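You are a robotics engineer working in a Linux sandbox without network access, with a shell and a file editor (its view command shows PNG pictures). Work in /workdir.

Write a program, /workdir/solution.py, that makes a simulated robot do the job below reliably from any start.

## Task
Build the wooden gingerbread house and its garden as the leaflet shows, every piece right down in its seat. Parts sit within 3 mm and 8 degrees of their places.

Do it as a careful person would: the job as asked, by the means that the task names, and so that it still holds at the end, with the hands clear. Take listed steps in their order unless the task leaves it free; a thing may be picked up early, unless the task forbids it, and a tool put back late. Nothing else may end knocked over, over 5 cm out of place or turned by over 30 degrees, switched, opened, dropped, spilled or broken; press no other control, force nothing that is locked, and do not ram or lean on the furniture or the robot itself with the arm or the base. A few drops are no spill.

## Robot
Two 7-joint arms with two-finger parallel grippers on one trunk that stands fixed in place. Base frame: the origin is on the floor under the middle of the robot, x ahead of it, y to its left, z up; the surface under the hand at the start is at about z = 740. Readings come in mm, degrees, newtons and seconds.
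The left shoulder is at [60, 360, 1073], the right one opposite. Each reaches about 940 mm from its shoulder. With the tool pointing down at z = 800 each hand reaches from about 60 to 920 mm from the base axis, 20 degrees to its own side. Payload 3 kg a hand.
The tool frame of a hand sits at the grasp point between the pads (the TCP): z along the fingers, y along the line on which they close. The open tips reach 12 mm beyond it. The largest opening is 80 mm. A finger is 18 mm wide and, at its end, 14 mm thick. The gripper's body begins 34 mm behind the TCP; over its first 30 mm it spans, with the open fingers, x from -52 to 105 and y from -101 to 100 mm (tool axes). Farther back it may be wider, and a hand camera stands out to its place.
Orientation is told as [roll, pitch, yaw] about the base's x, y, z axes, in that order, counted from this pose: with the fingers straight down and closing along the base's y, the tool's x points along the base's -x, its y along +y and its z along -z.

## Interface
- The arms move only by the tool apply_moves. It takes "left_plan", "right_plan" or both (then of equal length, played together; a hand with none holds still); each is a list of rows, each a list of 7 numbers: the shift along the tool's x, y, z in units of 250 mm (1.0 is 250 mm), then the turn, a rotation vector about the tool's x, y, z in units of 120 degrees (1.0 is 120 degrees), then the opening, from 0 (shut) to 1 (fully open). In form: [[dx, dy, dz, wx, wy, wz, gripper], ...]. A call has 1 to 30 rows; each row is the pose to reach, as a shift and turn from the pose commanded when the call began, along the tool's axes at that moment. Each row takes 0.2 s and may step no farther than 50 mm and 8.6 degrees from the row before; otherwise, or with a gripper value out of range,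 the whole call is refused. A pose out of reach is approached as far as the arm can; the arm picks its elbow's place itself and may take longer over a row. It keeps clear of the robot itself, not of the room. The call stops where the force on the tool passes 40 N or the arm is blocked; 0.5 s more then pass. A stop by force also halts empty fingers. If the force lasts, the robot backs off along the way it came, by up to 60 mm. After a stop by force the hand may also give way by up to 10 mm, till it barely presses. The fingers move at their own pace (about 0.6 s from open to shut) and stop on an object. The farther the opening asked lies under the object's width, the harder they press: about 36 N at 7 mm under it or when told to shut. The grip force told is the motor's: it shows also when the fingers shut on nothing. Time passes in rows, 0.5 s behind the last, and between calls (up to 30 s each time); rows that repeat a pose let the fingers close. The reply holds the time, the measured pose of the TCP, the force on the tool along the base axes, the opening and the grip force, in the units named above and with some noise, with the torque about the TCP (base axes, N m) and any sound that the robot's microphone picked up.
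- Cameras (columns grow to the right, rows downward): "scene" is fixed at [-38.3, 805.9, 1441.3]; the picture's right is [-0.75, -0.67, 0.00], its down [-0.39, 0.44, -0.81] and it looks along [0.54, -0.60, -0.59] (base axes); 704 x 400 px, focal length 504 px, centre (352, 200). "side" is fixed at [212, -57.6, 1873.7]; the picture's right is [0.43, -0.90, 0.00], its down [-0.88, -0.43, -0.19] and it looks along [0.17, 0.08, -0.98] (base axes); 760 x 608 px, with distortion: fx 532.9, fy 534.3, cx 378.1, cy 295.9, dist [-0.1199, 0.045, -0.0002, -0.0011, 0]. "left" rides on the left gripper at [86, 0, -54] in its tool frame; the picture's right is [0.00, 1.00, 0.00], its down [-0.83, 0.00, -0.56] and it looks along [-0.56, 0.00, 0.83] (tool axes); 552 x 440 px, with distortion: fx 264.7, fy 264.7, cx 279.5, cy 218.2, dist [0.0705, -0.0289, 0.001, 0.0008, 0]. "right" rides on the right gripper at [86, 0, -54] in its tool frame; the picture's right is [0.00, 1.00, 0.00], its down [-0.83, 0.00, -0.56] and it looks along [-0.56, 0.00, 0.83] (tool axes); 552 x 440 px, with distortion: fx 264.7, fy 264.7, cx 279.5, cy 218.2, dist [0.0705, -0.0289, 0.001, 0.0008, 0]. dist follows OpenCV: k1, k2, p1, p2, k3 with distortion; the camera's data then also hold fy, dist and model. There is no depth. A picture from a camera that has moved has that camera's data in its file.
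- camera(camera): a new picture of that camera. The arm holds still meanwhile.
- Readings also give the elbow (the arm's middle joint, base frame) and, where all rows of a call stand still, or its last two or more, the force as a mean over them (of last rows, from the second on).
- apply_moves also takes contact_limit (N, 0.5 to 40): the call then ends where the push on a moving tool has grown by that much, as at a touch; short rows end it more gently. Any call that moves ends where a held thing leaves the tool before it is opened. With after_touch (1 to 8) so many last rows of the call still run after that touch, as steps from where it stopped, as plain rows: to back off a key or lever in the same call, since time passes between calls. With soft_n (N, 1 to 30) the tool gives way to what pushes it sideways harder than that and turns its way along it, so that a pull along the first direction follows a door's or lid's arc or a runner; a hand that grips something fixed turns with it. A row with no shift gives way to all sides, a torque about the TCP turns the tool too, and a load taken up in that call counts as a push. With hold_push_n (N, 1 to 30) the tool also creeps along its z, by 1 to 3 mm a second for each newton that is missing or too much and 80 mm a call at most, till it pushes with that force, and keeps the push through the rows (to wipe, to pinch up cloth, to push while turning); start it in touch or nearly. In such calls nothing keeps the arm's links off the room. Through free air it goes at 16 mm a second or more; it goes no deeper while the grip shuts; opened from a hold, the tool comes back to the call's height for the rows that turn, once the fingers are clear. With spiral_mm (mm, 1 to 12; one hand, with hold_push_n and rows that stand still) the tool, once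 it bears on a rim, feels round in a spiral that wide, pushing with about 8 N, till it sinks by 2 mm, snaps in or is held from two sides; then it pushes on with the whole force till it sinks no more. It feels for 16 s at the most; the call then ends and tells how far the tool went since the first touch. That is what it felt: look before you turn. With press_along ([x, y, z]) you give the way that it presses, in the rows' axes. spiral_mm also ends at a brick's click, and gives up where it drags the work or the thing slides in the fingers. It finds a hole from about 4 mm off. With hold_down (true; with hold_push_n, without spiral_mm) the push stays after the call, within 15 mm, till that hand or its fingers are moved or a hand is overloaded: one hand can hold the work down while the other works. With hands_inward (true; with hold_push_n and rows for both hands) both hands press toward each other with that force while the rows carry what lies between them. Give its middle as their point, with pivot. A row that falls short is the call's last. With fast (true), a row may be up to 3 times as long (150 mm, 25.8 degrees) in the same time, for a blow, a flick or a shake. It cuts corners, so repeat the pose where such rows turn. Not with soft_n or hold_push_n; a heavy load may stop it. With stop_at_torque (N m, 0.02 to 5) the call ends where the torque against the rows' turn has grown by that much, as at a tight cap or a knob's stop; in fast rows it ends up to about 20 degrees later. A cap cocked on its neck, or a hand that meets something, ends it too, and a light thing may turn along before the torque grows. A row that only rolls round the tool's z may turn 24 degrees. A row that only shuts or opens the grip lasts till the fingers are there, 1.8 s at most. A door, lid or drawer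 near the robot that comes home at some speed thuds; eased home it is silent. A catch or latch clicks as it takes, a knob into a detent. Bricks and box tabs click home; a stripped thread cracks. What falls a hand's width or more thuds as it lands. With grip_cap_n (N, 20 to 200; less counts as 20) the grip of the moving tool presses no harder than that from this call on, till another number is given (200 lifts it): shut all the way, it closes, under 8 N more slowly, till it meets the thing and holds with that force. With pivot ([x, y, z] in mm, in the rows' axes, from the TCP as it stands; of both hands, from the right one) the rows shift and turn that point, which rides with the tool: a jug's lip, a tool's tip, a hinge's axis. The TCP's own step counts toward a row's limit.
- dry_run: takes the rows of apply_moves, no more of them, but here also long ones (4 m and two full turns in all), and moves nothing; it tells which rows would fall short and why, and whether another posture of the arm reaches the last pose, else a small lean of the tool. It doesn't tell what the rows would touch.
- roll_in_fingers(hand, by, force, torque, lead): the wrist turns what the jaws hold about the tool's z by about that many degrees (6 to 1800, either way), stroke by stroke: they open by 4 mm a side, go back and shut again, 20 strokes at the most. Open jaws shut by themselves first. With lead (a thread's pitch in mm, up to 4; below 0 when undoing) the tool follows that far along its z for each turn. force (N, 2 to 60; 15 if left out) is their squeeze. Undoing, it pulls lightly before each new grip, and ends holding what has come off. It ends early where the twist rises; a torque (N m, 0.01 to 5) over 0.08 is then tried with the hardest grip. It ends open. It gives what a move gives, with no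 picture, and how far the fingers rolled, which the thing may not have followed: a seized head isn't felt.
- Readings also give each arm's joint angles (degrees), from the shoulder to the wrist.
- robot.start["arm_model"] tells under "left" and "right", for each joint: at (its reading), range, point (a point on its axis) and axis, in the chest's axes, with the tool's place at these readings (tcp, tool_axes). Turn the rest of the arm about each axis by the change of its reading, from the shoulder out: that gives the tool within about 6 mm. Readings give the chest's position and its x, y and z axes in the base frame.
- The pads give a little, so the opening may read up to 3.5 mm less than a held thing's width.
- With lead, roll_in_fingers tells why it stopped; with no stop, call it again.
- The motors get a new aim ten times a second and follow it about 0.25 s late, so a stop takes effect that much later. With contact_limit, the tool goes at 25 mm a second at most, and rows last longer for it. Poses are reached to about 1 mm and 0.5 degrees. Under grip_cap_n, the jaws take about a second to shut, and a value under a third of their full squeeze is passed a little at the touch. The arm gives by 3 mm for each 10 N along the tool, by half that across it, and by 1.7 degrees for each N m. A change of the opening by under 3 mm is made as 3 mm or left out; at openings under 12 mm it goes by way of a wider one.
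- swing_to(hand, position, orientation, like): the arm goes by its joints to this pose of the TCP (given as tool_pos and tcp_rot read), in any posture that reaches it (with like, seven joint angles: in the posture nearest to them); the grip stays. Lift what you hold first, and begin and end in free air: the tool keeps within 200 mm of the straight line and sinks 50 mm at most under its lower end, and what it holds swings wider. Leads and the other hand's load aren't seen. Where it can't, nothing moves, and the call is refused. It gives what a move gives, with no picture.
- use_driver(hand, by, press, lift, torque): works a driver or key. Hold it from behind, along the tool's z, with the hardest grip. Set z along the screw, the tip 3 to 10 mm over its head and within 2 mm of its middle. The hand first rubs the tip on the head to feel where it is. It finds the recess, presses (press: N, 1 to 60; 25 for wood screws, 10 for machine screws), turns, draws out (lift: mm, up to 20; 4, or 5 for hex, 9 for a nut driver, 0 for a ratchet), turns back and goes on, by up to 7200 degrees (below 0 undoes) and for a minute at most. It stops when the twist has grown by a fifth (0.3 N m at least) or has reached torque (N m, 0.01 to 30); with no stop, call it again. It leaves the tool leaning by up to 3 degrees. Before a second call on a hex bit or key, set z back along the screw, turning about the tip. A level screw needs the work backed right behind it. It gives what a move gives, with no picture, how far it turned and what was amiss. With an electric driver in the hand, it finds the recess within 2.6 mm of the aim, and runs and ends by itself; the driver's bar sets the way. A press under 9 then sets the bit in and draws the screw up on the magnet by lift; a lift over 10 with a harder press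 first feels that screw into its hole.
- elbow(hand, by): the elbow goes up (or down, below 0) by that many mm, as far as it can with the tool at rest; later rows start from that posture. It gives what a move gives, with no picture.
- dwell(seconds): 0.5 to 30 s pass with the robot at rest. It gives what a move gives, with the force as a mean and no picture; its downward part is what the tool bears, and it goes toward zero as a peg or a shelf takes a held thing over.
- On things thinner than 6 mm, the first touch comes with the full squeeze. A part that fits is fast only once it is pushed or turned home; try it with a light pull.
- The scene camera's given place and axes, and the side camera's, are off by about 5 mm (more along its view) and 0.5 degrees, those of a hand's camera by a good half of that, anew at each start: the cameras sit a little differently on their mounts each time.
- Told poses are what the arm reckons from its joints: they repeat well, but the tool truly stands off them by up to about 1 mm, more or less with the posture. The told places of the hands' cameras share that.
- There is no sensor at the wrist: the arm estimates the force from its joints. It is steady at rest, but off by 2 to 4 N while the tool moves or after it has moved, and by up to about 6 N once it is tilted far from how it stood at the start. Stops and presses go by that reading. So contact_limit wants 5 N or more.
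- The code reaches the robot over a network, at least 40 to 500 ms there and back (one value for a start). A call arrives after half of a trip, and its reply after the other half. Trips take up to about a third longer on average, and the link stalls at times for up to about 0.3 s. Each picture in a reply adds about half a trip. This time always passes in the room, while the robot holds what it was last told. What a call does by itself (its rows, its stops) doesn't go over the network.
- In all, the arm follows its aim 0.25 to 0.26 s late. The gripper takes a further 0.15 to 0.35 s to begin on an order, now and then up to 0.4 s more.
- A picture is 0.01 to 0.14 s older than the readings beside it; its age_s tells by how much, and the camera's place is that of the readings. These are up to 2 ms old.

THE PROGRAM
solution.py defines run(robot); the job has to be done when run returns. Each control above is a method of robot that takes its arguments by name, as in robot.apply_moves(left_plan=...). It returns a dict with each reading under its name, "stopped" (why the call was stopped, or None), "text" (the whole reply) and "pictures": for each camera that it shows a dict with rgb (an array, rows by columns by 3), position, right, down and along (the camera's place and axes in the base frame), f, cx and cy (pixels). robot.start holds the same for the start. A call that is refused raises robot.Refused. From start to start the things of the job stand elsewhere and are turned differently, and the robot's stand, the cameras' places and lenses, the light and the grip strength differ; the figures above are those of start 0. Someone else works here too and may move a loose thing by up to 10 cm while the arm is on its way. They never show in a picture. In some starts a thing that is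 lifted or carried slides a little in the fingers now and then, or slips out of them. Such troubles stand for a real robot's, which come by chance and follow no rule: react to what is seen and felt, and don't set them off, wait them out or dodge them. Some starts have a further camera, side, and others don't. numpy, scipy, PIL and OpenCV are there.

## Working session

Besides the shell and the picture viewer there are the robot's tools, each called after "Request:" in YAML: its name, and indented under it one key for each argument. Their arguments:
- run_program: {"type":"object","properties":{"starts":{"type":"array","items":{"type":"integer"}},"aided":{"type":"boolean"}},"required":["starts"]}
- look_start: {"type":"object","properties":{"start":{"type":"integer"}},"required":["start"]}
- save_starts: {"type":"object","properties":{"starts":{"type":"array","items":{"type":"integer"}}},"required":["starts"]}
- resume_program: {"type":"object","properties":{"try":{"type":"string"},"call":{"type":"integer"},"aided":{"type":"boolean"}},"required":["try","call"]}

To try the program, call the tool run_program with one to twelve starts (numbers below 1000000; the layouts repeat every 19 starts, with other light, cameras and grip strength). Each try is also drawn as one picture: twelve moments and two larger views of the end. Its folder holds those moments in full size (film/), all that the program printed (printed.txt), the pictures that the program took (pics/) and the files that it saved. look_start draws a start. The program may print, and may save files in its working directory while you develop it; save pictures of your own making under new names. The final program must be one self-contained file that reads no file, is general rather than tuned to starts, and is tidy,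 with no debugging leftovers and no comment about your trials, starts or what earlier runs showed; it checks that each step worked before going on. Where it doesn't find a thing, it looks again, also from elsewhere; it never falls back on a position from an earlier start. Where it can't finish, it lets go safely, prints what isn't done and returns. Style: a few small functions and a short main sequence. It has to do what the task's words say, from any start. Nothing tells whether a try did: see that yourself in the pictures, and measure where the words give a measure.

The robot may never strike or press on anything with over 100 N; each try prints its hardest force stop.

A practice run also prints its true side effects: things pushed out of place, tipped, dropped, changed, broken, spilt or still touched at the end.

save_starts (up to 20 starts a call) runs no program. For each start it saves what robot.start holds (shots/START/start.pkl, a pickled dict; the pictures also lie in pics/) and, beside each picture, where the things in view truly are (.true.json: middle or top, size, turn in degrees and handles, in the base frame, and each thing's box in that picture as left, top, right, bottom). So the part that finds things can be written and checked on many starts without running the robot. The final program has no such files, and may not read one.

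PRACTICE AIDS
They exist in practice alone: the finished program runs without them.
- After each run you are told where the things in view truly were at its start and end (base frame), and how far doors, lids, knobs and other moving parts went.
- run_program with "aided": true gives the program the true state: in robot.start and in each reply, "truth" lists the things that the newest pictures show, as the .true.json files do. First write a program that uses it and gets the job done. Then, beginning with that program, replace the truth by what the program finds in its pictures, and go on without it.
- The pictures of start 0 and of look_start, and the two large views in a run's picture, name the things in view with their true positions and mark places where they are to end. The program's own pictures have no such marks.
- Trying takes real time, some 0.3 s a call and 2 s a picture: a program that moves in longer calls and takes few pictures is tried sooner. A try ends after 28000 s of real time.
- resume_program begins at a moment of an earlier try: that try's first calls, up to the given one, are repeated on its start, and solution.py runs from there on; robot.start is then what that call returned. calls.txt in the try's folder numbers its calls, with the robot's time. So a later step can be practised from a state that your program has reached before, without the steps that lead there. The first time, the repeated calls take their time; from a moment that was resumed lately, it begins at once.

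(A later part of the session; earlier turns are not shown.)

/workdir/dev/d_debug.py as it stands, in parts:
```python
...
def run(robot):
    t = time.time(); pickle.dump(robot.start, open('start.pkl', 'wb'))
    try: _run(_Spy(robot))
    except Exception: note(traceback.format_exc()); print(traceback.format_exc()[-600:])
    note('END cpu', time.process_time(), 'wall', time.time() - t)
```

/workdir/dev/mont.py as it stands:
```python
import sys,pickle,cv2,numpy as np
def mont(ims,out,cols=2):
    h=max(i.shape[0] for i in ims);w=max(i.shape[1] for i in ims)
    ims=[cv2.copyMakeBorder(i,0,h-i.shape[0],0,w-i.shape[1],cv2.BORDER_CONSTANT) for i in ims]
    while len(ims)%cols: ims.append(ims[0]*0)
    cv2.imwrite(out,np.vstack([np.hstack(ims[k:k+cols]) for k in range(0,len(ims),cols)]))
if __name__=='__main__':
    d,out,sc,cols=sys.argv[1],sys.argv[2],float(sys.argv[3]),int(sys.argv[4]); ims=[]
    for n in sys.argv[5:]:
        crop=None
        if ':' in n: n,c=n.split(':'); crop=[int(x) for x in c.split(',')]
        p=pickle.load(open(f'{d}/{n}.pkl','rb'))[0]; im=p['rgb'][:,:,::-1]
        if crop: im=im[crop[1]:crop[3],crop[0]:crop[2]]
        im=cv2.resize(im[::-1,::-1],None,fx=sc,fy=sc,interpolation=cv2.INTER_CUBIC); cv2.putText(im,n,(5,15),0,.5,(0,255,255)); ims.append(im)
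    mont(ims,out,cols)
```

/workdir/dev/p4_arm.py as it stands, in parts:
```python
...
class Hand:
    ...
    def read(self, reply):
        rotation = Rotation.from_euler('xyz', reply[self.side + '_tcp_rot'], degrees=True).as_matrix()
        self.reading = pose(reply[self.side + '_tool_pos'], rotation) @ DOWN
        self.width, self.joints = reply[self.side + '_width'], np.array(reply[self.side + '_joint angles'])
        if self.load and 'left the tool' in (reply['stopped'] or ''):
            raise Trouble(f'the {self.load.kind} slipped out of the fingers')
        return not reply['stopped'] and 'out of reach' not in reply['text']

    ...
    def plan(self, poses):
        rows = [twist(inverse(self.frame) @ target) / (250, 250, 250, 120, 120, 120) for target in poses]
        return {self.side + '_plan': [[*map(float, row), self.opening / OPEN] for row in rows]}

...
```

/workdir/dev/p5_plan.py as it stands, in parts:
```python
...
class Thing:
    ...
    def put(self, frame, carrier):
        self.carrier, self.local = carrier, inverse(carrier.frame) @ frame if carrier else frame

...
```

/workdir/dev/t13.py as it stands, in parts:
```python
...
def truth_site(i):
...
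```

```bash
cd /workdir/dev; cat p5_plan.py t13.py dbg.py d_debug.py build.sh
```

```text
# ---------------------------------------------------------------- things, grips and free ways

class Thing:
    """A deck, a part or a place for a part, with its pose relative to whatever carries it."""

    def __init__(self, kind, local, carrier=None, depth=0.0):
        self.kind, self.shape, self.local, self.carrier = kind, SHAPES[kind], local, carrier
        self.depth = depth          # of a place: how far a part sinks into it
        self.place = None           # of a part: the place that it is in

    @property
    def frame(self):
        return self.carrier.frame @ self.local if self.carrier else self.local

    @property
    def middle(self):
        return apply(self.frame, self.shape.middle)

    def put(self, frame, carrier):
        self.carrier, self.local = carrier, inverse(carrier.frame) @ frame if carrier else frame

    @property
    def way_out(self):
        """The direction in which a part leaves this place, or the place that it is in."""
        return (self.place or self).frame[:3, 2] if (self.place or self).depth else Z


def nearest_twin(kind, frame, reference):
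    """Of the poses in which a part looks the same, the one that is turned least from the reference."""
    return max((frame @ twin for twin in SYMMETRIES[kind]), key=lambda twin: np.trace(twin[:3, :3].T @ reference[:3, :3]))


Grip = collections.namedtuple('Grip', 'frame width cost')       # the tool's pose in the part's frame
Way = collections.namedtuple('Way', 'cost twin')                # the twin turns the part's frame for a grip
Leg = collections.namedtuple('Leg', 'cost hand grip pick_twin place place_twin')
SPARE = 12.0                    # by which the fingers open wider than a part


def grips(width, z, yaw=0, x=0, tilts=range(-50, 51, 10), floor=-99, aside=0, cost=0.0):
    """Grips at one point of a part, leaning about the line on which the fingers close.

    The tips stay above the floor; aside moves the point toward the hand, for a part that lies.
    """
    result = []
    for tilt in tilts:
        tips = 12 * np.cos(np.radians(tilt)) + 9.3 * abs(np.sin(np.radians(tilt)))
        point = shift(x + aside * np.sign(tilt), 0, max(z, floor + 1.5 + tips))
        result.append(Grip(turn(Z, yaw) @ point @ turn(Y, tilt) @ DOWN, width, cost + (x / 20) ** 2 + (aside > 0)))
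    return result


STEEP = [sign * tilt for sign in (-1, 1) for tilt in (30, 35, 40, 45, 50, 55, 60, 90)]
GRIPS = {
    'post': grips(20, 59) + grips(20, 55, tilts=STEEP, aside=6.5),
    'wall': sum((grips(6, 77, x=x, tilts=range(-40, 41, 10)) for x in (-24, -12, 0, 12, 24)), []),
    'gable': sum((grips(6, 108 - abs(x) / 6, x=x, tilts=range(-40, 41, 10)) for x in (-24, 0, 24)), []),
    'beam': sum((grips(14, 13, 90, x, range(-40, 41, 10)) for x in (-20, 0, 20)), []),
    'roof': sum((grips(18, 0, yaw, tilts=(-30, -15, 0, 15, 30), floor=6, cost=yaw % 90 / 200) for yaw in range(0, 180, 30)), []),
    'chimney': grips(24, 30) + grips(24, 34, tilts=STEEP, aside=5),
    'lollipop': grips(10, 67) + grips(34, 70, 90, tilts=STEEP, aside=11.5),
    'gumdrop': grips(18, 0, tilts=range(-55, 56, 5), floor=0) + grips(18, 13, tilts=STEEP, aside=7.5),
    'fence': grips(56, 18, 90) + grips(6, 22, cost=0.5) + grips(56, 22, 90, tilts=STEEP, aside=13.5)}


@functools.cache
def fingers(opening):
    return Solids([apply(frame, hull.points) for frame in finger_frames(opening) for hull in FINGER.hulls])


class Room:
    """What a hand has to keep clear of."""

    def __init__(self, things):
        self.cloud = np.concatenate([np.zeros((1, 3))] + [apply(t.frame, t.shape.cloud) for t in things]).T.astype(np.float32)
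        self.flats = [(t.shape, inverse(t.frame)) for t in things if t.kind in FIXTURES]

    def clearance(self, solids, frame, enough=16):
        corners = apply(frame, solids.corners)
        low, high = corners.min(0) - enough, corners.max(0) + enough
        near = self.cloud[:, ((self.cloud > low[:, None]) & (self.cloud < high[:, None])).all(0)].T
        near = apply(inverse(frame), near)
        near = near[((near > solids.corners.min(0) - enough) & (near < solids.corners.max(0) + enough)).all(1)]
        return min(corners[:, 2].min() - TABLE_Z, solids.distances(near).min(initial=enough),
                   *[shape.distances(apply(to_shape, corners)).min() for shape, to_shape in self.flats])

    def crowding(self, tool, width, way_out):
        """The cost of coming to this pose and leaving it with open fingers; infinite where the hand would touch."""
        palm, tips = 12, 4
        for height in (0, 10, 25, 45, 70, 100):
            frame = shift(*height * way_out) @ tool
            palm = min(palm, self.clearance(PALM, frame, palm))
            tips = min(tips, self.clearance(fingers(width + SPARE), frame, tips))
            if palm < 2.5 or tips < 0.7:
                return np.inf
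        return ((12 - palm) / 4) ** 2 + ((4 - tips) / 2) ** 2


def ways_to_hold(hands, place, things):
    """For each hand and grip that can hold a part at this place, the best way to do so."""
    room, twins, result = Room([*things, place]), SYMMETRIES[place.kind], {}
    cases = [(number, twin, place.frame @ twin @ grip.frame) for number, grip in enumerate(GRIPS[place.kind]) for twin in twins]
    cases = [case for case in cases if case[2][2, 2] < -0.46 and abs(case[2][2, 1]) < 0.6]
    if not cases:
        return result
    tools = np.array([tool for _, _, tool in cases])
    leans = np.degrees(np.arccos(np.minimum(-tools[:, 2, 2], 1)))
    crowding = functools.cache(lambda k: room.crowding(tools[k], GRIPS[place.kind][cases[k][0]].width, place.way_out))
    for hand in hands:
        margins = np.minimum(*[hand.chain.solve(shift(*height * place.way_out) @ tools)[1] for height in (0, 80)])
        costs = (leans / 30) ** 2 + (np.maximum(20 - margins, 0) / 9) ** 2
        for k in sorted(np.flatnonzero(margins > 2), key=costs.item):
            number, twin, _ = cases[k]
            best = result.get((hand, number), Way(np.inf, None))
            if costs[k] < best.cost and costs[k] + crowding(k) < best.cost:
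                result[hand, number] = Way(costs[k] + crowding(k), twin)
    return result


def legs_between(kind, here, place, there, onward):
    """The legs that one hand can do with one grip, with the cost of going on from the place added."""
    return [Leg(way.cost + there[hand, number].cost + GRIPS[kind][number].cost + onward,
                hand, GRIPS[kind][number], way.twin, place, there[hand, number].twin)
            for (hand, number), way in here.items() if (hand, number) in there]


def sweep(hand, joints, end, count):
    """Poses from these joint angles to the end, along which every joint turns the direct way."""
    poses = hand.chain.forward(np.linspace(joints, hand.chain.solve(end[None])[0][0], count))[0]
    poses[-1] = end
    return poses


def route(hand, room, end):
    """Poses that lead the hand up, across at the lowest clear height, and down to the end."""
    six = twist(inverse(hand.frame) @ end)
    across = sweep(hand, hand.joints, end, int(max(np.linalg.norm(six[:3]) / 33, np.linalg.norm(six[3:]) / 6.5)) + 2)
    across[0] = hand.frame
    heights = np.linspace(hand.frame[2, 3], end[2, 3], len(across))
    movers = [(PALM, pose()), (fingers(round(max(hand.width, hand.opening))), pose())]
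    movers += [(hand.load.shape, hand.load.local)] if hand.load else []
    for floor in np.arange(heights.min(), 1160, 12):
        across[:, 2, 3] = np.maximum(heights, floor)
        if all(room.clearance(solids, frame @ local) >= 15 for frame in across for solids, local in movers):
            break
    return [*across, end]


def viewpoint(point, distance, yaw, pitch):
    """The tool's pose at which its camera looks at the point."""
    tool = turn(Z, yaw) @ turn(Y, pitch) @ DOWN
    return shift(*(point - apply(tool @ MOUNT, distance * Z))) @ tool


from dbg import *
class R:
    def dry_run(s,**k): return {'text':''}
def truth_site(i):
    r=R(); r.start=pickle.load(open(f'../shots/{i}/start.pkl','rb')); site=Site(r); B,Tr,Rk=true_decks(i); t=truth(i)
    site.bounds=np.array([[t[9]['centre'][0]-60,-600],[1000,600]])
    L=shift(B[0,3]+220,B[1,3],740)@turn(Z,-90)
    for k,f in(('tray',Tr),('rack',Rk),('board',B),('leaflet',L)):
        site.search=lambda *a,**kw:f; site.add_fixture(k,[])
    for k,j,z in(('beam',9,746),('roof',10,746),('roof',11,746),('chimney',12,751),('gumdrop',15,752)):
        f=tpose(t[j],z)
        if t[j]['tilt']>45: f=tpose(t[j],740)@RESTS[k][1]
        site.things.append(Thing(k,f))
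    return site
if __name__=='__main__':
  for i in map(int,sys.argv[1:]):
    site=truth_site(i); g=site.things[-1].local; out=[]; t=time.time()
    for seat in site.seats:
        free=[t for t in site.things if t.kind==seat.kind and t.place not in site.seats]
        if not free: site.things.append(Thing('gumdrop',g)); free=site.things[-1:]
        part=free[0]; s=''
        for _ in range(3):
            try: leg=plan(site,part,seat)
            except Trouble: s+='FAIL'; leg=None
            pl=leg.place if leg else seat
            part.put(pl.frame,pl.carrier); part.place=pl
            if leg: s+=f"{leg.hand.side[0]}{leg.cost:.0f}/{np.degrees(np.arcsin(-(turn(Z,0)@leg.grip.frame)[2,0])):.0f}"+('' if pl is seat else '>')
            if pl is seat: break
        out.append(seat.kind[:2]+':'+s)
    print(i,' '.join(out),round(time.time()-t))
import pickle,json,sys,time,os
def note(*a,**k): pass
for f in ('p1_geo','p2_models','p3_vision','p4_arm','p5_plan','p6_task'):
    if os.path.exists(f'/workdir/dev/{f}.py'): exec(compile(open(f'/workdir/dev/{f}.py').read(),f'/workdir/dev/{f}.py','exec'))
from mont import mont
np.set_printoptions(precision=2,suppress=True,linewidth=170)
def load(run,n): return pickle.load(open(f'/workdir/runs/{run}/{n}.pkl','rb'))
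def truth(i): return json.load(open(f'/workdir/shots/{i%19}/pics/000_scene.true.json'))['things']
def overlay(view,items,sc=3,crop=True,others=(),fingers=True,pad=25):
    im=cv2.resize(view.image[:,:,::-1].astype(np.uint8),None,fx=sc,fy=sc,interpolation=cv2.INTER_CUBIC); allp=[]
    for shape,T in items:
        idx=visible_edges(shape,T,view,others)
        if not len(idx): continue
        px=view.project(apply(inverse(view.camera)@T,shape.edges[idx])); allp.append(px)
        _,_,_,off,st=match_edges(shape,T,view,idx,1.5)
        for p,o,s in zip(px,off,st):
            cv2.circle(im,(int((p[0]+.5)*sc*8-4),int((p[1]+.5)*sc*8-4)),9 if sc>1.5 else 4,(0,255,0) if abs(o)<1 and s>.4 else (255,0,255),-1,cv2.LINE_AA,3)
    if crop and allp:
        a=np.concatenate(allp); lo=(np.maximum(a.min(0)-pad,0)*sc).astype(int); hi=((a.max(0)+pad)*sc).astype(int); im=im[lo[1]:hi[1],lo[0]:hi[0]]
    return np.ascontiguousarray(im[::-1,::-1])
def fitin(im,w,h):
    s=min(w/im.shape[1],h/im.shape[0],1); return cv2.resize(im,None,fx=s,fy=s,interpolation=cv2.INTER_AREA)
def reading(o,side): return pose(o[side+'_tool_pos'],Rotation.from_euler('xyz',o[side+'_tcp_rot'],degrees=True).as_matrix()@np.diag([-1,1,-1.]))
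def tpose(t,z): return shift(t['centre'][0],t['centre'][1],z)@turn(Z,t['yaw'])
def true_decks(i):
    t=truth(i); B=tpose(t[0],758)
    c=np.mean([x['centre'] for x in t[1:5]],0); d=np.subtract(t[4]['centre'],t[1]['centre']); Tr=shift(c[0],c[1],758)@turn(Z,np.degrees(np.arctan2(d[1],d[0])))@shift(y=-35)
    c=np.mean([x['centre'] for x in t[5:9]],0); d=np.subtract(t[8]['centre'],t[5]['centre']); Rk=shift(c[0],c[1],758)@turn(Z,np.degrees(np.arctan2(d[1],d[0]))-90)
    return B,Tr,Rk

class H:
    def __init__(s,mount=MOUNT,width=80): s.mount=mount; s.width=width; s.tint=np.array([-.165,.205]); s.offset=pose()
def survey_views(i):
    hs={'left':H(),'right':H()}; vs={'left':[],'right':[]}
    for s,p,o in load(f'005_start{i}','survey'): vs[s].append(View(p,hs[s]))
    return hs,vs


# ---- debugging harness
import pickle, time, traceback, os
np.set_printoptions(precision=2, suppress=True, linewidth=200, legacy='1.25')
_LOG = []; _STATE = {'n': 0, 't': 0, 'pic': 0}
def note(*a, views=None, show=None, others=()):
    tag = ''
    if views is not None:
        _STATE['n'] += 1; tag = f" #{_STATE['n']}"
        try:
            v = max(views, key=lambda v: len(visible_edges(*show[0], v, others))) if len(views) > 2 else views[-1]
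            im = cv2.resize(v.image[:, :, ::-1].astype(np.uint8), None, fx=2, fy=2, interpolation=cv2.INTER_CUBIC)
            for shape, T in show:
                idx = visible_edges(shape, T, v, others)
                if len(idx):
                    px = v.project(apply(inverse(v.camera) @ T, shape.edges[idx])); _, _, _, off, st = match_edges(shape, T, v, idx, 1.5)
                    for p, o, s in zip(px, off, st):
                        cv2.circle(im, (int((p[0] + .5) * 16 - 4), int((p[1] + .5) * 16 - 4)), 7, (0, 255, 0) if abs(o) < 1 and s > .4 else (255, 0, 255), -1, cv2.LINE_AA, 3)
            cv2.imwrite(f"ov{_STATE['n']:04d}.jpg", im[::-1, ::-1], [1, 88])
        except Exception as e: tag += f' ({e})'
    with open('log.txt', 'a') as f: print(f"{_STATE['t']:.0f}s c{len(_LOG)} p{_STATE['pic']}", *[round(float(x), 2) if isinstance(x, (float, np.floating)) else x for x in a], tag, file=f)
class _Spy:
    def __init__(s, robot): s.r = robot; s.start = robot.start; s.Refused = robot.Refused
    def __getattr__(s, name):
        def call(**k):
            r = getattr(s.r, name)(**k); _STATE['t'] = r.get('t', _STATE['t'])
            q = dict(r)
            if name == 'camera':
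                _STATE['pic'] += 1
                q['pictures'] = {c: {**p, 'rgb': cv2.imencode('.png', p['rgb'])[1]} for c, p in r['pictures'].items()}
            _LOG.append((name, k, q))
            with open('replies.pkl', 'ab') as f: pickle.dump(_LOG[-1], f)
            _LOG[-1] = None
            if r.get('stopped') or 'out of reach' in r['text'] or 'fall short' in r['text']:
                note('  stop', name, (r.get('stopped') or [l for l in r['text'].split('\n') if 'reach' in l or 'short' in l][0])[:130], *[r.get(x[:-5] + '_ft_force') for x in k if x.endswith('_plan')])
            snd = [l for l in r['text'].split('\n') if 'sound' in l.lower() or 'heard' in l.lower()]
            if snd: note('  sound', snd)
            return r
        return call
_run = run
def run(robot):
    t = time.time(); pickle.dump(robot.start, open('start.pkl', 'wb'))
    try: _run(_Spy(robot))
    except Exception: note(traceback.format_exc()); print(traceback.format_exc()[-600:])
    note('END cpu', time.process_time(), 'wall', time.time() - t)
#!/bin/bash
# ./build.sh -> debug build; ./build.sh final -> tidy build
cd /workdir/dev
if [ "$1" = final ]; then cat p[1-9]_*.py | grep -v '#D$' > ../solution.py; else cat p[1-9]_*.py d_debug.py > ../solution.py; fi
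python -c "import ast;ast.parse(open('../solution.py').read())"; wc -l ../solution.py
```

```bash
cd /workdir/dev; cat p6_task.py
```

```text
# ---------------------------------------------------------------- keeping track of the table

SURVEY = [(510, 60, 0, 22), (660, 130, -20, 25), (630, 420, 0, 30), (430, 280, 0, 30), (500, 520, 0, 22)]   # x, y, yaw, pitch
AROUND = [(300, -80, 30), (260, -130, 25), (280, -40, 5), (280, 60, 30), (250, 30, 40), (250, 0, 10)]   # distance, yaw, pitch
DEPTHS = {'post': 12, 'wall': 70, 'gable': 70, 'beam': 8, 'roof': 9.5, 'chimney': 11, 'lollipop': 12, 'gumdrop': 12, 'fence': 12}
LEVEL = [3, 3, 0.6, 0.1, 0.1, 3]        # how far a thing that stands on the table may be off
SEATED = [0.6, 0.6, 0.6, 0.7, 0.7, 2]   # the same for a part in its place


class Site:
    """The two hands and all that is known to be on the table."""

    def __init__(self, robot):
        self.hands = [Hand(robot, side) for side in ('left', 'right')]
        self.things, self.decks, self.bounds = [], {}, None
        self.seats, self.stores = [], []        # the places on the board, and those on the tray and the rack

    def around(self, *without):
        """The things, less these and what they carry."""
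        return [t for t in self.things if t not in without and t.carrier not in without]

    def solids(self, *without):
        return [(t.shape, t.frame) for t in self.around(*without)]

    def part_in(self, place):
        return next((t for t in self.things if t.place is place), None)

    def travel(self, hand, end):
        """Brings the hand to a pose, with the other one out of the way."""
        for other in self.hands:
            if other is not hand:
                self.park(other)
        self.go(hand, end)

    def go(self, hand, end):
        if not hand.move(*route(hand, Room(self.around(hand.load or hand)), end)):
            raise Trouble(f'the {hand.side} hand was stopped on its way')

    def park(self, hand):
        end = shift(400, 540 * hand.sign, 1080) @ DOWN
        if np.linalg.norm(hand.frame[:3, 3] - end[:3, 3]) > 20:
            self.go(hand, end)

    def look_from(self, hand, tools):
        """Takes a picture from each of these poses that the hand can take up freely."""
        room, views = Room(self.things), []
        for tool, margin in zip(tools, hand.chain.solve(np.array(tools))[1]):
            if margin > 5 and min(room.clearance(solids, tool, 40) for solids in (PALM, fingers(OPEN))) >= 30:
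                hand.opening = OPEN
                self.travel(hand, tool)
                views.append(hand.look())
        return views

    def overview(self, hand, offset=(0, 0)):
        return self.look_from(hand, [viewpoint((x + offset[0], y * hand.sign + offset[1], TABLE_Z), 400, yaw * hand.sign, pitch)
                                     for x, y, yaw, pitch in SURVEY])

    def circle_views(self, hand, point, count=len(AROUND)):
        return self.look_from(hand, [viewpoint(point, distance, yaw * hand.sign, pitch) for distance, yaw, pitch in AROUND[:count]])

    def level_at(self, points):
        """The height of the table or the deck under each point."""
        levels = np.full(len(points), TABLE_Z)
        for deck in self.decks.values():
            local = apply(inverse(deck.frame), points) * (1, 1, 0) - 0.5 * Z
            levels[deck.shape.distances(local)[:, 0] < 0] = TABLE_Z + DECK
        return levels

    def search(self, kind, shape, views, without=(), near=None, reach=140):
        """The likeliest pose in which the views show such a thing, or None."""
        others = self.around(*without)
        clear = [view.clear([(t.shape, t.frame) for t in others if kind in FIXTURES or t.kind not in STOCK]) for view in views]
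        frames = []
        for level in (TABLE_Z, TABLE_Z + DECK)[:1 if kind in FIXTURES else 2]:
            tried = np.concatenate([guesses(shape, shift(z=level) @ rest, view, usable, int(2500 / len(views) ** 0.5))
                                    for view, usable in zip(views, clear) for rest in RESTS[kind]])
            middles = tried[:, :3, :3] @ shape.middle + tried[:, :3, 3]
            keep = ((middles[:, :2] > self.bounds[0] - 30) & (middles[:, :2] < self.bounds[1] + 30)).all(1)
            keep &= kind in FIXTURES or self.level_at(middles) == level
            keep &= near is None or np.linalg.norm(middles - near, axis=1) < reach
            frames += list(tried[keep & (kind != 'leaflet' or tried[:, 0, 1] > 0.8)])
        if not frames:
            return None
        frames, _ = climb(shape, np.array(frames), views, clear, [2 + shape.radius / 12] * 2 + [0, 0, 0, 5])
        frames = [*frames[:6], *([frames[0] @ turn(Z, 180)] if kind in STOCK else [])]
        fits = [fit(shape, frame, views, LEVEL, others=self.solids(*without)) for frame in frames]
        scores = likeness(shape, np.array([frame for frame, _ in fits]), views, clear) * [share for _, share in fits]
        note('search', kind, [(apply(f, shape.middle).round(), round(f[2, 2], 1), round(s, 2), round(c, 2)) for (f, s), c in zip(fits, scores)][:4], views=views, show=[(shape, fits[scores.argmax()][0])])  #D
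        return fits[scores.argmax()][0] if scores.max() > 0.3 else None

    def survey(self):
        """Finds the decks and the leaflet, gauges both cameras on the board, and finds the loose parts."""
        views = {hand: self.overview(hand) for hand in self.hands}
        for hand in self.hands:
            find_pads(hand, views[hand])
        self.bounds = table_bounds(sum(views.values(), []))
        for kind in FIXTURES:
            self.add_fixture(kind, sum(views.values(), []))
        self.gauge_cameras(views)
        seen = sum(views.values(), [])
        for deck in self.decks.values():
            self.follow(deck, seen)
        for kind in ('roof', 'beam', 'chimney', 'gumdrop'):
            for _ in SEATS[kind]:
                self.discover(kind, seen)

    def add_fixture(self, kind, views):
        shape = Assembly([(SHAPES[name], seat) for name, seat in [(kind, pose()), *STOCK.get(kind, [])]])
        frame = self.search(kind, shape, views)
        if frame is None:
            frame = self.search(kind, shape, sum((self.overview(hand, (-60, 0)) for hand in self.hands), []))
        if frame is None:
            raise Trouble(f'the {kind} is not to be found')
        thing = Thing(kind, frame)
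        self.things.append(thing)
        if kind not in STOCK:
            return
        self.decks[kind] = thing
        for name, seats in {'board': SEATS, 'tray': TRAY_SEATS, 'rack': RACK_SEATS}[kind].items():
            for seat in seats:
                place = Thing(name, seat, thing, 13 if kind == 'rack' else DEPTHS[name])
                (self.seats if kind == 'board' else self.stores).append(place)
                if any(seat is stocked for _, stocked in STOCK[kind]):
                    self.things.append(Thing(name, seat, thing))
                    self.things[-1].place = place

    def gauge_cameras(self, views):
        """Finds where each camera sits on its hand, and shifts each arm's frame so that both agree on the board."""
        board, found = self.decks['board'], {}
        for hand in self.hands[::-1]:
            views[hand] += self.circle_views(hand, board.middle)
            found[hand] = calibrate(hand, views[hand], board.shape, levelled(board.frame))
            board.local = levelled(found[hand])
        for hand in self.hands:
            hand.offset = shift(*(board.frame - found[hand])[:3, 3])
            for view in views[hand]:
                view.tool = hand.offset @ view.tool
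            note('mount', hand.side, twist(hand.mount @ inverse(MOUNT)), hand.offset[:3, 3], hand.tint)  #D

    def discover(self, kind, views, near=None, reach=140):
        """Adds a loose part that the views show and that is not known yet."""
        frame = self.search(kind, SHAPES[kind], views, near=near, reach=reach)
        if frame is not None:
            self.things.append(Thing(kind, frame))
            return self.things[-1]

    def find(self, kind, near):
        """Looks for a part around the point where it was last seen, and then all over the table."""
        for hand in sorted(self.hands, key=lambda hand: -hand.sign * near[1]) if near is not None else []:
            views = self.circle_views(hand, near * (1, 1, 0) + TABLE_Z * Z)
            if views and self.discover(kind, views, near, 350):
                return self.things[-1]
        for offset in ((0, 0), (90, 60), (-70, -60)):
            if self.discover(kind, sum((self.overview(hand, offset) for hand in self.hands), [])):
                return self.things[-1]
        raise Trouble(f'a {kind} is not to be found')

    def follow(self, deck, views, *without):
        """Measures a deck anew, together with the parts in it."""
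        whole = Assembly([(deck.shape, pose())] + [(t.shape, t.local) for t in self.around(*without) if t.carrier is deck])
        others = self.solids(deck)
        frame, share = fit(whole, levelled(deck.frame), views, LEVEL, others=others)
        note('follow', deck.kind, twist(inverse(deck.frame) @ frame), share, views=views, show=[(whole, frame)], others=others)  #D
        if share < 0.4:
            found = self.search(deck.kind, whole, views, [deck], deck.middle)
            frame, share = max([(frame, share)] + ([] if found is None else [fit(whole, found, views, LEVEL, others=others)]),
                               key=lambda result: result[1])
        if share < 0.3:
            raise Trouble(f'the {deck.kind} is not where it was')
        deck.local = frame

    def refit(self, part, views, spread):
        """Measures a part anew; gives the share of its edges that were found."""
        frame, share = fit(part.shape, part.frame, views, spread, others=self.solids(part))
        note('refit', part.kind, twist(inverse(part.frame) @ frame), share, views=views, show=[(part.shape, frame)], others=self.solids(part))  #D
        if share > 0.3:
            part.put(frame, part.carrier)
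        return share

    def locate(self, part, views):
        """Measures a part before it is gripped; forgets it if it is gone."""
        if part.place and part.carrier:
            self.follow(part.carrier, views)
            share = self.refit(part, views, SEATED)
        else:
            frame = self.search(part.kind, part.shape, views, [part], part.middle) if len(views) == 1 else part.frame
            if frame is not None:
                part.local = nearest_twin(part.kind, frame, part.frame)
            share = self.refit(part, views, LEVEL)
        if share < 0.35:
            self.things.remove(part)
            raise Trouble(f'the {part.kind} is not where it was')


def levelled(frame):
    return shift(*frame[:2, 3], TABLE_Z + DECK) @ turn(Z, np.degrees(np.arctan2(frame[1, 0], frame[0, 0])))


# ---------------------------------------------------------------- moving one part

def spare_holes(site, part, goal):
    """Empty holes in which the part can stand on its way, held a little above their bottom."""
    kinds = ('chimney', 'lollipop') if part.kind in ('chimney', 'lollipop') else (part.kind,)
    holes = [place for place in site.stores + site.seats
             if place.kind in kinds and place.local[2, 3] <= 0 and place is not goal and not site.part_in(place)]
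    return [place if place.kind == part.kind else Thing(part.kind, place.local, place.carrier, DEPTHS[part.kind]) for place in holes]


def spare_spots(site, part):
    """Free spots of the table on which a loose part can rest as it does now."""
    if part.place and part.place.depth or part.shape.resting(-Z)[2, 3] > 8 and part.frame[2, 2] > 0.9:
        return []
    room, spots = Room(site.around(part)), []
    lowest = apply(part.frame, part.shape.corners)[:, 2].min()
    for x, y in RANDOM.uniform(site.bounds[0] + (50, 0), site.bounds[1], (400, 2)):
        frame = shift(x, y, TABLE_Z - lowest) @ turn(Z, RANDOM.uniform(0, 360)) @ shift(*-part.middle[:2]) @ part.frame
        corners = apply(frame, part.shape.corners)[:, :2]
        if len(spots) < 14 and x < 640 and abs(y) < 450 and corners[:, 0].min() > site.bounds[0, 0] + 25:
            if room.clearance(part.shape, shift(z=15) @ frame, 15) >= 14:
                spots.append(Thing(part.kind, frame))
    return spots


def plan(site, part, goal):
    """The first leg of the easiest way to the goal, by way of a spare hole or spot where that is needed."""
    others = site.around(part)
    start, reached, legs = ways_to_hold(site.hands, part, others), [], []
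    for number, places in enumerate(([goal], spare_holes(site, part, goal), spare_spots(site, part))):
        for place in places:
            ways = ways_to_hold(site.hands, place, others)
            onward = min([leg.cost + 6 for step in reached for leg in legs_between(part.kind, ways, *step)], default=np.inf)
            reached.append((place, ways, 0 if place is goal else onward))
            legs += [leg for leg in legs_between(part.kind, start, *reached[-1]) if leg.cost < np.inf]
        legs.sort(key=lambda leg: leg.cost)
        while legs and legs[0].cost < (11, 22, np.inf)[number]:
            leg = legs.pop(0)
            if in_reach(part, leg):
                return leg
    raise Trouble(f'no grip brings the {part.kind} to its place')


def in_reach(part, leg):
    hand, poses, joints = leg.hand, [], leg.hand.joints
    for place, twin in ((part, leg.pick_twin), (leg.place, leg.place_twin)):
        tool = place.frame @ twin @ leg.grip.frame
        above = shift(*80 * place.way_out) @ tool
        poses += [*sweep(hand, joints, above, 6)[1:], tool, above]
        joints = hand.chain.solve(above[None])[0][0]
    return hand.reaches(poses)


def pick(site, part, leg):
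    """Grips the part and lifts it clear; tells False if it had moved, so that the plan no longer fits."""
    hand, grip, views = leg.hand, leg.grip, []
    part.put(part.frame @ leg.pick_twin, part.carrier)
    planned, hand.opening = part.frame, grip.width + SPARE
    for height in (80, 36):
        tool = shift(*height * part.way_out) @ part.frame @ grip.frame
        site.travel(hand, tool) if height == 80 else hand.move(tool, step=20)
        views.append(hand.look())
        site.locate(part, views)
        if np.abs(twist(inverse(planned) @ part.frame)).max() > 6:
            return False
    tool, way_out, depth = part.frame @ grip.frame, part.way_out, part.place.depth if part.place else 0
    if not hand.move(shift(*4 * way_out) @ tool, step=6, contact_limit=12) or not hand.move(tool, step=2, contact_limit=12):
        raise Trouble(f'the fingers met something at the {part.kind}')
    hand.settle(tool)
    hand.set_opening(0)
    note('gripped', part.kind, hand.width, twist(inverse(tool) @ hand.frame))  #D
    if abs(hand.width + 1 - grip.width) > 3:
        hand.set_opening(grip.width + SPARE)
        raise Trouble(f'the fingers missed the {part.kind}')
    error = twist(inverse(hand.frame) @ part.frame @ grip.frame) * (1, 0, 1, *((0, 1, 0) if part.kind != 'roof' else (1, 1, 1)))
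    part.put(hand.frame @ untwist(error) @ inverse(grip.frame), hand)
    part.place, hand.load = None, part
    if not hand.slide((depth + 6) * way_out, 4, 20):
        raise Trouble(f'the {part.kind} does not come loose')
    hand.move(shift(*20 * way_out) @ hand.frame, step=10)
    return True


def check_load(site, hand, view):
    """Measures how the part lies in the fingers, where it may have slid."""
    part, others = hand.load, site.solids(hand.load)
    play = 2.0 if part.kind == 'roof' else 0.25
    frame, share = fit(part.shape, part.frame, [view], [0.4, 0.15, 0.4, play, max(play, 0.4), play], view.tool, others, (2, 2, 1.5, 1.5))
    loose = [5, 0.15, 5, play, 7, play]
    starts = view.tool @ jittered((inverse(view.tool) @ part.frame)[None], apply(inverse(part.local), np.zeros(3)), loose, 1500)
    starts, _ = climb(part.shape, starts, [view], [view.clear([])], [0.5] * 6, 6)
    slid, slid_share = max((fit(part.shape, part.frame, [view], loose, view.tool, others, (3, 2, 2, 1.5, 1.5), start)
                            for start in [frame, *starts[:3]]), key=lambda result: result[1])
    note('load', part.kind, twist(inverse(view.tool) @ frame @ inverse(part.local)), share, twist(inverse(view.tool) @ slid @ inverse(part.local)), slid_share, views=[view], show=[(part.shape, slid if slid_share > share + 0.12 else frame)], others=others)  #D
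    part.put(slid if slid_share > share + 0.12 else frame, hand)


def seat_pose(site, place):
    """Where a part has to go: the beam, the roof and the chimney follow the parts that bear them."""
    bearers = bearers_of(site, place)
    if not bearers:
        return place.frame
    offsets = [apply(part.frame, np.array([0, 0, 120.0 * (part.kind == 'gable')]))
               - apply(part.place.frame, np.array([0, 0, 120.0 * (part.kind == 'gable')])) for part in bearers]
    middle = shift(*np.mean(offsets, axis=0)[:2])
    if len(bearers) == 1:
        return middle @ place.frame
    line = bearers[0].place.middle - bearers[1].place.middle
    yaw = np.degrees(np.cross(line, offsets[0] - offsets[1])[2] / (line @ line))
    centre = (bearers[0].place.middle + bearers[1].place.middle) / 2
    return middle @ shift(*centre) @ turn(Z, yaw) @ shift(*-centre) @ place.frame


def bearers_of(site, place):
    kind = {'beam': 'gable', 'roof': 'gable', 'chimney': 'beam'}.get(place.kind) if place in site.seats else None
    return [site.part_in(seat) for seat in site.seats if seat.kind == kind]


def sight(site, hand, place):
    """Measures the held part and the place that it goes to, in one picture."""
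    view = hand.look()
    check_load(site, hand, view)
    if place.carrier:
        site.follow(place.carrier, [view])
    for bearer in bearers_of(site, place):
        site.refit(bearer, [view], SEATED)


def insert(site, hand, place, twin):
    """Lowers the held part into the place; tells whether it went right down."""
    part, axis = hand.load, place.way_out

    def aim(height, aside=(0, 0, 0)):
        return shift(*(height * axis + aside)) @ seat_pose(site, place) @ twin @ inverse(part.local)

    def height():
        return (part.frame - seat_pose(site, place))[:3, 3] @ axis

    site.travel(hand, aim(place.depth + 55))
    sight(site, hand, place)
    for along, across in ((0, 0), (0, 0), (1, 0), (-1, 0), (0, 1), (0, -1), (2.2, 0), (-2.2, 0)):
        hand.move(aim(place.depth + 12), step=15)
        sight(site, hand, place)
        sideways = unit(np.cross(hand.frame[:3, 1], axis))
        aside = along * sideways + across * np.cross(axis, sideways)
        hand.move(aim(place.depth + 3, aside), step=5)
        hand.settle(aim(place.depth + 3, aside), part.local[:3, 3])
        note('poised', part.kind, twist(inverse(seat_pose(site, place) @ twin) @ part.frame))  #D
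        free = hand.slide(-9 * axis, 1.5, 9) and height() < place.depth - 4.5
        if free and height() > 8:
            free = hand.slide((4 - height()) * axis, 5, 14)
        if free:
            hand.slide((-4 - height()) * axis, 1.5, 8)
        note('pushed', part.kind, free, twist(inverse(seat_pose(site, place) @ twin) @ part.frame))  #D
        if height() < 1.8:
            return True
        hand.slide((place.depth + 4 - height()) * axis, 5, 25)
    return False


def let_go(site, hand, place, twin, grip):
    """Opens the fingers, backs off and checks that the part has stayed in the place."""
    part, hand.load = hand.load, None
    part.put(seat_pose(site, place) @ twin, place.carrier)
    part.place = place
    hand.set_opening(grip.width + SPARE)
    hand.slide(15 * place.way_out, 5, 15)
    hand.move(shift(*45 * place.way_out) @ hand.frame, step=20)
    view = hand.look()
    if place.carrier:
        site.follow(place.carrier, [view], part)
    share = site.refit(part, [view], [0.5, 0.5, 2.5, 1, 1, 2] if place.depth else LEVEL)
    error = twist(inverse(seat_pose(site, place) @ twin) @ part.frame)
    note('left', part.kind, share, error)  #D
    if share < 0.3:
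        site.things.remove(part)
        raise Trouble(f'the {part.kind} did not stay in its place')
    return np.linalg.norm(error[:3]) < 2.5


def recover(site):
    """After trouble, puts down what a hand still holds or notes it as lost, and lifts the hands."""
    for hand in site.hands:
        part, hand.load = hand.load, None
        if part:
            site.things.remove(part)
            if hand.width > 3:
                hand.slide((0, 0, -250), 8, 8)
            hand.set_opening(min(OPEN, hand.width + SPARE + 4))
        if hand.frame[2, 3] < 1000:
            hand.slide((0, 0, 60), 10, 20)


def fill(site, seat):
    """Brings a part into this seat, trying again after trouble."""
    part, last_seen = None, None
    for _ in range(12):
        try:
            if part not in site.things:
                free = [t for t in site.things if t.kind == seat.kind and t.place not in site.seats]
                part = site.find(seat.kind, last_seen) if last_seen is not None or not free else free[0]
            leg = plan(site, part, seat)
            note('LEG', part.kind, leg.hand.side, round(leg.cost, 1), twist(leg.grip.frame @ DOWN), leg.place is seat)  #D
            if pick(site, part, leg):
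                if not insert(site, leg.hand, leg.place, leg.place_twin):
                    raise Trouble(f'the {seat.kind} does not go in')
                if let_go(site, leg.hand, leg.place, leg.place_twin, leg.grip) and leg.place is seat:
                    return
        except Trouble as trouble:
            print(f'Trying again: {trouble}.')
            note('TROUBLE', trouble)  #D
            last_seen = part.middle if part else last_seen
            recover(site)
    raise Trouble(f'a {seat.kind} could not be seated')


def run(robot):
    site = Site(robot)
    try:
        site.survey()
        for seat in site.seats:
            fill(site, seat)
        print('The house and its garden are built.')
    except (Trouble, robot.Refused) as trouble:
        missing = [seat.kind for seat in site.seats if not site.part_in(seat)]
        print(f'Not done: {trouble}. Still to be seated: {", ".join(missing) or "everything"}.')
    for hand in site.hands:
        site.park(hand)
```

```bash
cd /workdir/dev; cat > t14.py <<'E'
from t13 import *
import cProfile,pstats
site=truth_site(0)
def go():
    for seat in site.seats[:5]:
        t=time.time()
        part=[t for t in site.things if t.kind==seat.kind and t.place not in site.seats][0]
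        leg=plan(site,part,seat); part.put(seat.frame,seat.carrier); part.place=seat
        print(seat.kind,leg.cost,leg.place is seat,time.time()-t,flush=True)
cProfile.run('go()','/tmp/prof')
pstats.Stats('/tmp/prof').sort_stats('cumtime').print_stats(14)
E
OMP_NUM_THREADS=1 timeout 300 python -u t14.py | cut -c1-160
```

```text
post 0.0 True 1.0500819683074951
post 0.0 True 1.0680334568023682
post 0.0 True 1.1911306381225586
post 0.0 True 1.1060750484466553Traceback (most recent call last):
  File "/workdir/dev/t14.py", line 10, in <module>
    cProfile.run('go()','/tmp/prof')
    ~~~~~~~~~~~~^^^^^^^^^^^^^^^^^^^^
    return _pyprofile._Utils(Profile).run(statement, filename, sort)
           ~~~~~~~~~~~~~~~~~~~~~~~~~~~~~~^^^^^^^^^^^^^^^^^^^^^^^^^^^
    prof.run(statement)
    ~~~~~~~~^^^^^^^^^^^
    return self.runctx(cmd, dict, dict)
           ~~~~~~~~~~~^^^^^^^^^^^^^^^^^
    exec(cmd, globals, locals)
    ~~~~^^^^^^^^^^^^^^^^^^^^^^
  File "<string>", line 1, in <module>
  File "/workdir/dev/t14.py", line 8, in go
    leg=plan(site,part,seat); part.put(seat.frame,seat.carrier); part.place=seat
  File "/workdir/dev/p6_task.py", line 239, in plan
    raise Trouble(f'no grip brings the {part.kind} to its place')
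dbg.Trouble: no grip brings the wall to its place
```

View /workdir/start0/pics/000_scene.png

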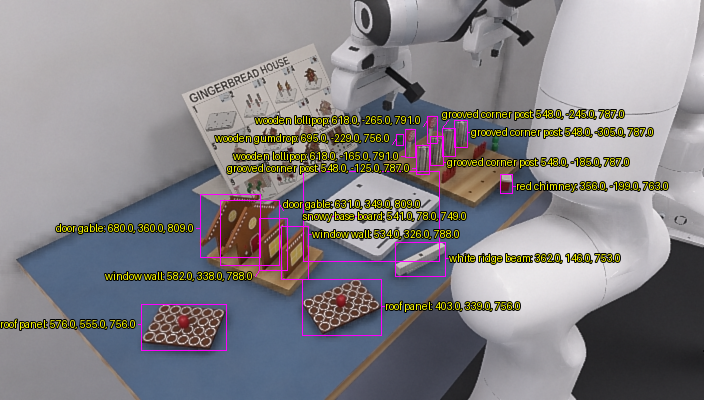

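```bash
cd /workdir/dev; sed -i "s/'wall': sum((grips(6, 77, x=x, tilts=range(-40, 41, 10)) for x in (-24, -12, 0, 12, 24)), \[\]),/'wall': sum((grips(6, 81, x=x, tilts=(-35, -25, -15, 0, 15, 25, 35)) for x in (-26, -13, 0, 13, 26)), []),/" p5_plan.py
python - <<'E'
s=open('t13.py').read()
s=s.replace("part=free[0]; s=''","part=free[0]; s=''; t0=time.time()").replace("out.append(seat.kind[:2]+':'+s)","out.append(seat.kind[:2]+':'+s+(f'({time.time()-t0:.0f}s)' if time.time()-t0>5 else ''))")
open('t13.py','w').write(s)
E
export OMP_NUM_THREADS=1; (timeout 280 python -u t13.py 0 1 2 3 4 5 6 7 8 9 >/tmp/o1 2>&1 & timeout 280 python -u t13.py 10 11 12 13 14 15 16 17 18 > /tmp/o2 2>&1; wait); cat /tmp/o1 /tmp/o2
```

```text
0 po:l0/0 po:l0/0 po:l0/0 po:r0/0 wa:l6/-35 wa:l6/-35 ga:l0/0 ga:l0/0 be:r0/0 ro:r4/15 ro:l4/15 ch:l0/0 lo:l0/10 lo:r0/10 gu:r21/5>l13/-55(77s) gu:r25/5>l17/-55(70s) gu:r2/10(6s) gu:r2/10(6s) fe:l4/-30 fe:r5/-40 173
1 po:l0/0 po:r0/0 po:r0/0 po:r0/0 wa:l6/-35 wa:l6/-35 ga:l0/0 ga:l0/0 be:r1/-10 ro:l4/15 ro:l6/-30 ch:l0/0 lo:l3/-30 lo:r0/10 gu:l11/40(39s) gu:l12/40(39s) gu:l2/10(7s) gu:l2/10(7s) fe:l3/30 fe:l3/-30 106
10 po:l0/0 po:l0/0 po:l0/0 po:r0/0 wa:l6/-35 wa:l6/-35 ga:l0/0 ga:l0/0 be:r1/-10 ro:r4/15 ro:l4/15 ch:r7/-55 lo:l0/10 lo:r0/10 gu:l12/-55(39s) gu:l12/-55(37s) gu:l2/15(7s) gu:l2/15(7s) fe:l3/-30 fe:l3/-30 104
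11 po:l0/0 po:l0/0 po:l0/10 po:r0/0 wa:l6/-35 wa:l6/-35 ga:l0/0 ga:l0/0 be:r0/0 ro:r4/-15 ro:l4/-15 ch:l0/0 lo:l0/10 lo:r0/10 gu:l12/-55(40s) gu:l12/-55(37s) gu:l2/10(6s) gu:l2/10(6s) fe:l3/-30 fe:l3/-30 103
```

```bash
cd /workdir/dev; python - <<'E'
s=open('p6_task.py').read()
s=s.replace("""        legs.sort(key=lambda leg: leg.cost)
        while legs and legs[0].cost < (11, 22, np.inf)[number]:
""","""        legs.sort(key=lambda leg: leg.cost)
        least = min((way.cost for way in reached[0][1].values()), default=0)
        while legs and legs[0].cost < least + (9, 18, np.inf)[number]:
""")
open('p6_task.py','w').write(s)
E
./build.sh; export OMP_NUM_THREADS=1; nohup python -u t13.py 2 3 4 5 6 7 8 9 12 13 14 15 16 17 18 >/tmp/o1 2>&1 &
```

```text
1358 ../solution.py
```

Request:
run_program:
  starts: [0,1]

```text
start 0: the program ran to its end; ended at 430 s after 228 calls; force stops 0; side effects: none; picture: runs/007_start0/film.png
truly, at the start (base frame, mm): snowy base board middle [541.0, 78.0, 749.0], turned -86.0 degrees; grooved corner post middle [548.0, -125.0, 787.0], turned -90.0 degrees; grooved corner post middle [548.0, -185.0, 787.0], turned -90.0 degrees; grooved corner post middle [548.0, -245.0, 787.0], turned -90.0 degrees; grooved corner post middle [548.0, -305.0, 787.0], turned -90.0 degrees; window wall middle [534.0, 326.0, 788.0], turned -77.0 degrees; window wall middle [582.0, 338.0, 788.0], turned -77.0 degrees; door gable middle [631.0, 349.0, 809.0], turned -77.0 degrees; door gable middle [680.0, 360.0, 809.0], turned -77.0 degrees; white ridge beam middle [362.0, 146.0, 753.0], turned -14.0 degrees; roof panel middle [403.0, 339.0, 756.0], turned -19.0 degrees; roof panel middle [576.0, 555.0, 756.0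], turned -56.0 degrees; red chimney middle [356.0, -199.0, 763.0], turned -59.0 degrees; wooden lollipop middle [618.0, -165.0, 791.0], turned -90.0 degrees; wooden lollipop middle [618.0, -265.0, 791.0], turned -90.0 degrees; wooden gumdrop middle [695.0, -229.0, 756.0], turned -172.0 degrees
truly, at the end (base frame, mm): snowy base board middle [541.0, 78.0, 749.0], turned -86.0 degrees; grooved corner post middle [617.0, 138.0, 787.0], turned -86.0 degrees; grooved corner post middle [625.0, 29.0, 787.0], turned -86.0 degrees; grooved corner post middle [527.0, 132.0, 787.0], turned -85.0 degrees; grooved corner post middle [535.0, 22.0, 787.0], turned 4.0 degrees; window wall middle [573.0, 135.0, 801.0], turned -176.0 degrees; window wall middle [604.0, 354.0, 793.0], turned -77.0 degrees; door gable middle [636.0, 350.0, 809.0], turned -77.0 degrees; door gable middle [680.0, 360.0, 809.0], turned -77.0 degrees; white ridge beam middle [362.0, 146.0, 753.0], turned -14.0 degrees; roof panel middle [403.0, 339.0, 756.0], turned -19.0 degrees; roof panel middle [576.0, 555.0, 756.0], turned -56.0 degrees; red chimney middle [356.0, -199.0, 763.0], turned -59.0 degrees; wooden lollipop middle [618.0, -165.0, 791.0], turned -90.0 degrees; wooden lollipop middle [618.0, -265.0, 791.0], turned -90.0 degrees; wooden gumdrop middle [695.0, -229.0, 756.0], turned -172.0 degrees
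Trying again: the wall slipped out of the fingers.
Trying again: no grip brings the wall to its place.
Trying again: no grip brings the wall to its place.
Trying again: no grip brings the wall to its place.
Trying again: no grip brings the wall to its place.
Trying again: no grip brings the wall to its place.
Trying again: no grip brings the wall to its place.
Trying again: no grip brings the wall to its place.
Trying again: no grip brings the wall to its place.
Trying again: no grip brings the wall to its place.
Trying again: no grip brings the wall to its place.
Trying again: no grip brings the wall to its place.
Not done: a wall could not be seated. Still to be seated: wall, gable, gable, beam, roof, roof, chimney, lollipop, lollipop, gumdrop, gumdrop, gumdrop, gumdrop, fence, fence.

start 1: the program ran to its end; ended at 339 s after 241 calls; force stops 0; side effects: none; picture: runs/007_start1/film.png
truly, at the start (base frame, mm): snowy base board middle [673.0, 49.0, 749.0], turned -179.0 degrees; grooved corner post middle [603.0, -188.0, 787.0], turned -94.0 degrees; grooved corner post middle [600.0, -247.0, 787.0], turned -94.0 degrees; grooved corner post middle [596.0, -307.0, 787.0], turned -94.0 degrees; grooved corner post middle [592.0, -367.0, 787.0], turned -94.0 degrees; window wall middle [621.0, 364.0, 788.0], turned -107.0 degrees; window wall middle [668.0, 350.0, 788.0], turned -107.0 degrees; door gable middle [716.0, 335.0, 809.0], turned -107.0 degrees; door gable middle [764.0, 321.0, 809.0], turned -107.0 degrees; white ridge beam middle [471.0, 16.0, 753.0], turned -178.0 degrees; roof panel middle [469.0, 281.0, 756.0], turned -156.0 degrees; roof panel middle [486.0, 442.0, 756.0], turned 160.0 degrees; red chimney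 middle [428.0, -23.0, 763.0], turned 139.0 degrees; wooden lollipop middle [671.0, -232.0, 791.0], turned -94.0 degrees; wooden lollipop middle [665.0, -332.0, 791.0], turned -94.0 degrees; wooden gumdrop middle [430.0, 143.0, 756.0], turned 87.0 degrees
truly, at the end (base frame, mm): snowy base board middle [673.0, 49.0, 749.0], turned -179.0 degrees; grooved corner post middle [730.0, -30.0, 787.0], turned -179.0 degrees; grooved corner post middle [620.0, -33.0, 787.0], turned 2.0 degrees; grooved corner post middle [728.0, 60.0, 787.0], turned -89.0 degrees; grooved corner post middle [618.0, 58.0, 787.0], turned -179.0 degrees; window wall middle [729.0, 15.0, 801.0], turned -89.0 degrees; window wall middle [668.0, 350.0, 788.0], turned -107.0 degrees; door gable middle [716.0, 335.0, 809.0], turned -107.0 degrees; door gable middle [764.0, 321.0, 809.0], turned -107.0 degrees; white ridge beam middle [471.0, 16.0, 753.0], turned -178.0 degrees; roof panel middle [469.0, 281.0, 756.0], turned -156.0 degrees; roof panel middle [486.0, 442.0, 756.0], turned 160.0 degrees; red chimney middle [428.0, -23.0, 763.0], turned 139.0 degrees; wooden lollipop middle [671.0, -232.0, 791.0], turned -94.0 degrees; wooden lollipop middle [665.0, -332.0, 791.0], turned -94.0 degrees; wooden gumdrop middle [430.0, 143.0, 756.0], turned 87.0 degrees
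Trying again: no grip brings the wall to its place.
Trying again: no grip brings the wall to its place.
Trying again: no grip brings the wall to its place.
Trying again: no grip brings the wall to its place.
Trying again: no grip brings the wall to its place.
Trying again: no grip brings the wall to its place.
Trying again: no grip brings the wall to its place.
Trying again: no grip brings the wall to its place.
Trying again: no grip brings the wall to its place.
Trying again: no grip brings the wall to its place.
Trying again: no grip brings the wall to its place.
Trying again: no grip brings the wall to its place.
Not done: a wall could not be seated. Still to be seated: wall, gable, gable, beam, roof, roof, chimney, lollipop, lollipop, gumdrop, gumdrop, gumdrop, gumdrop, fence, fence.
```

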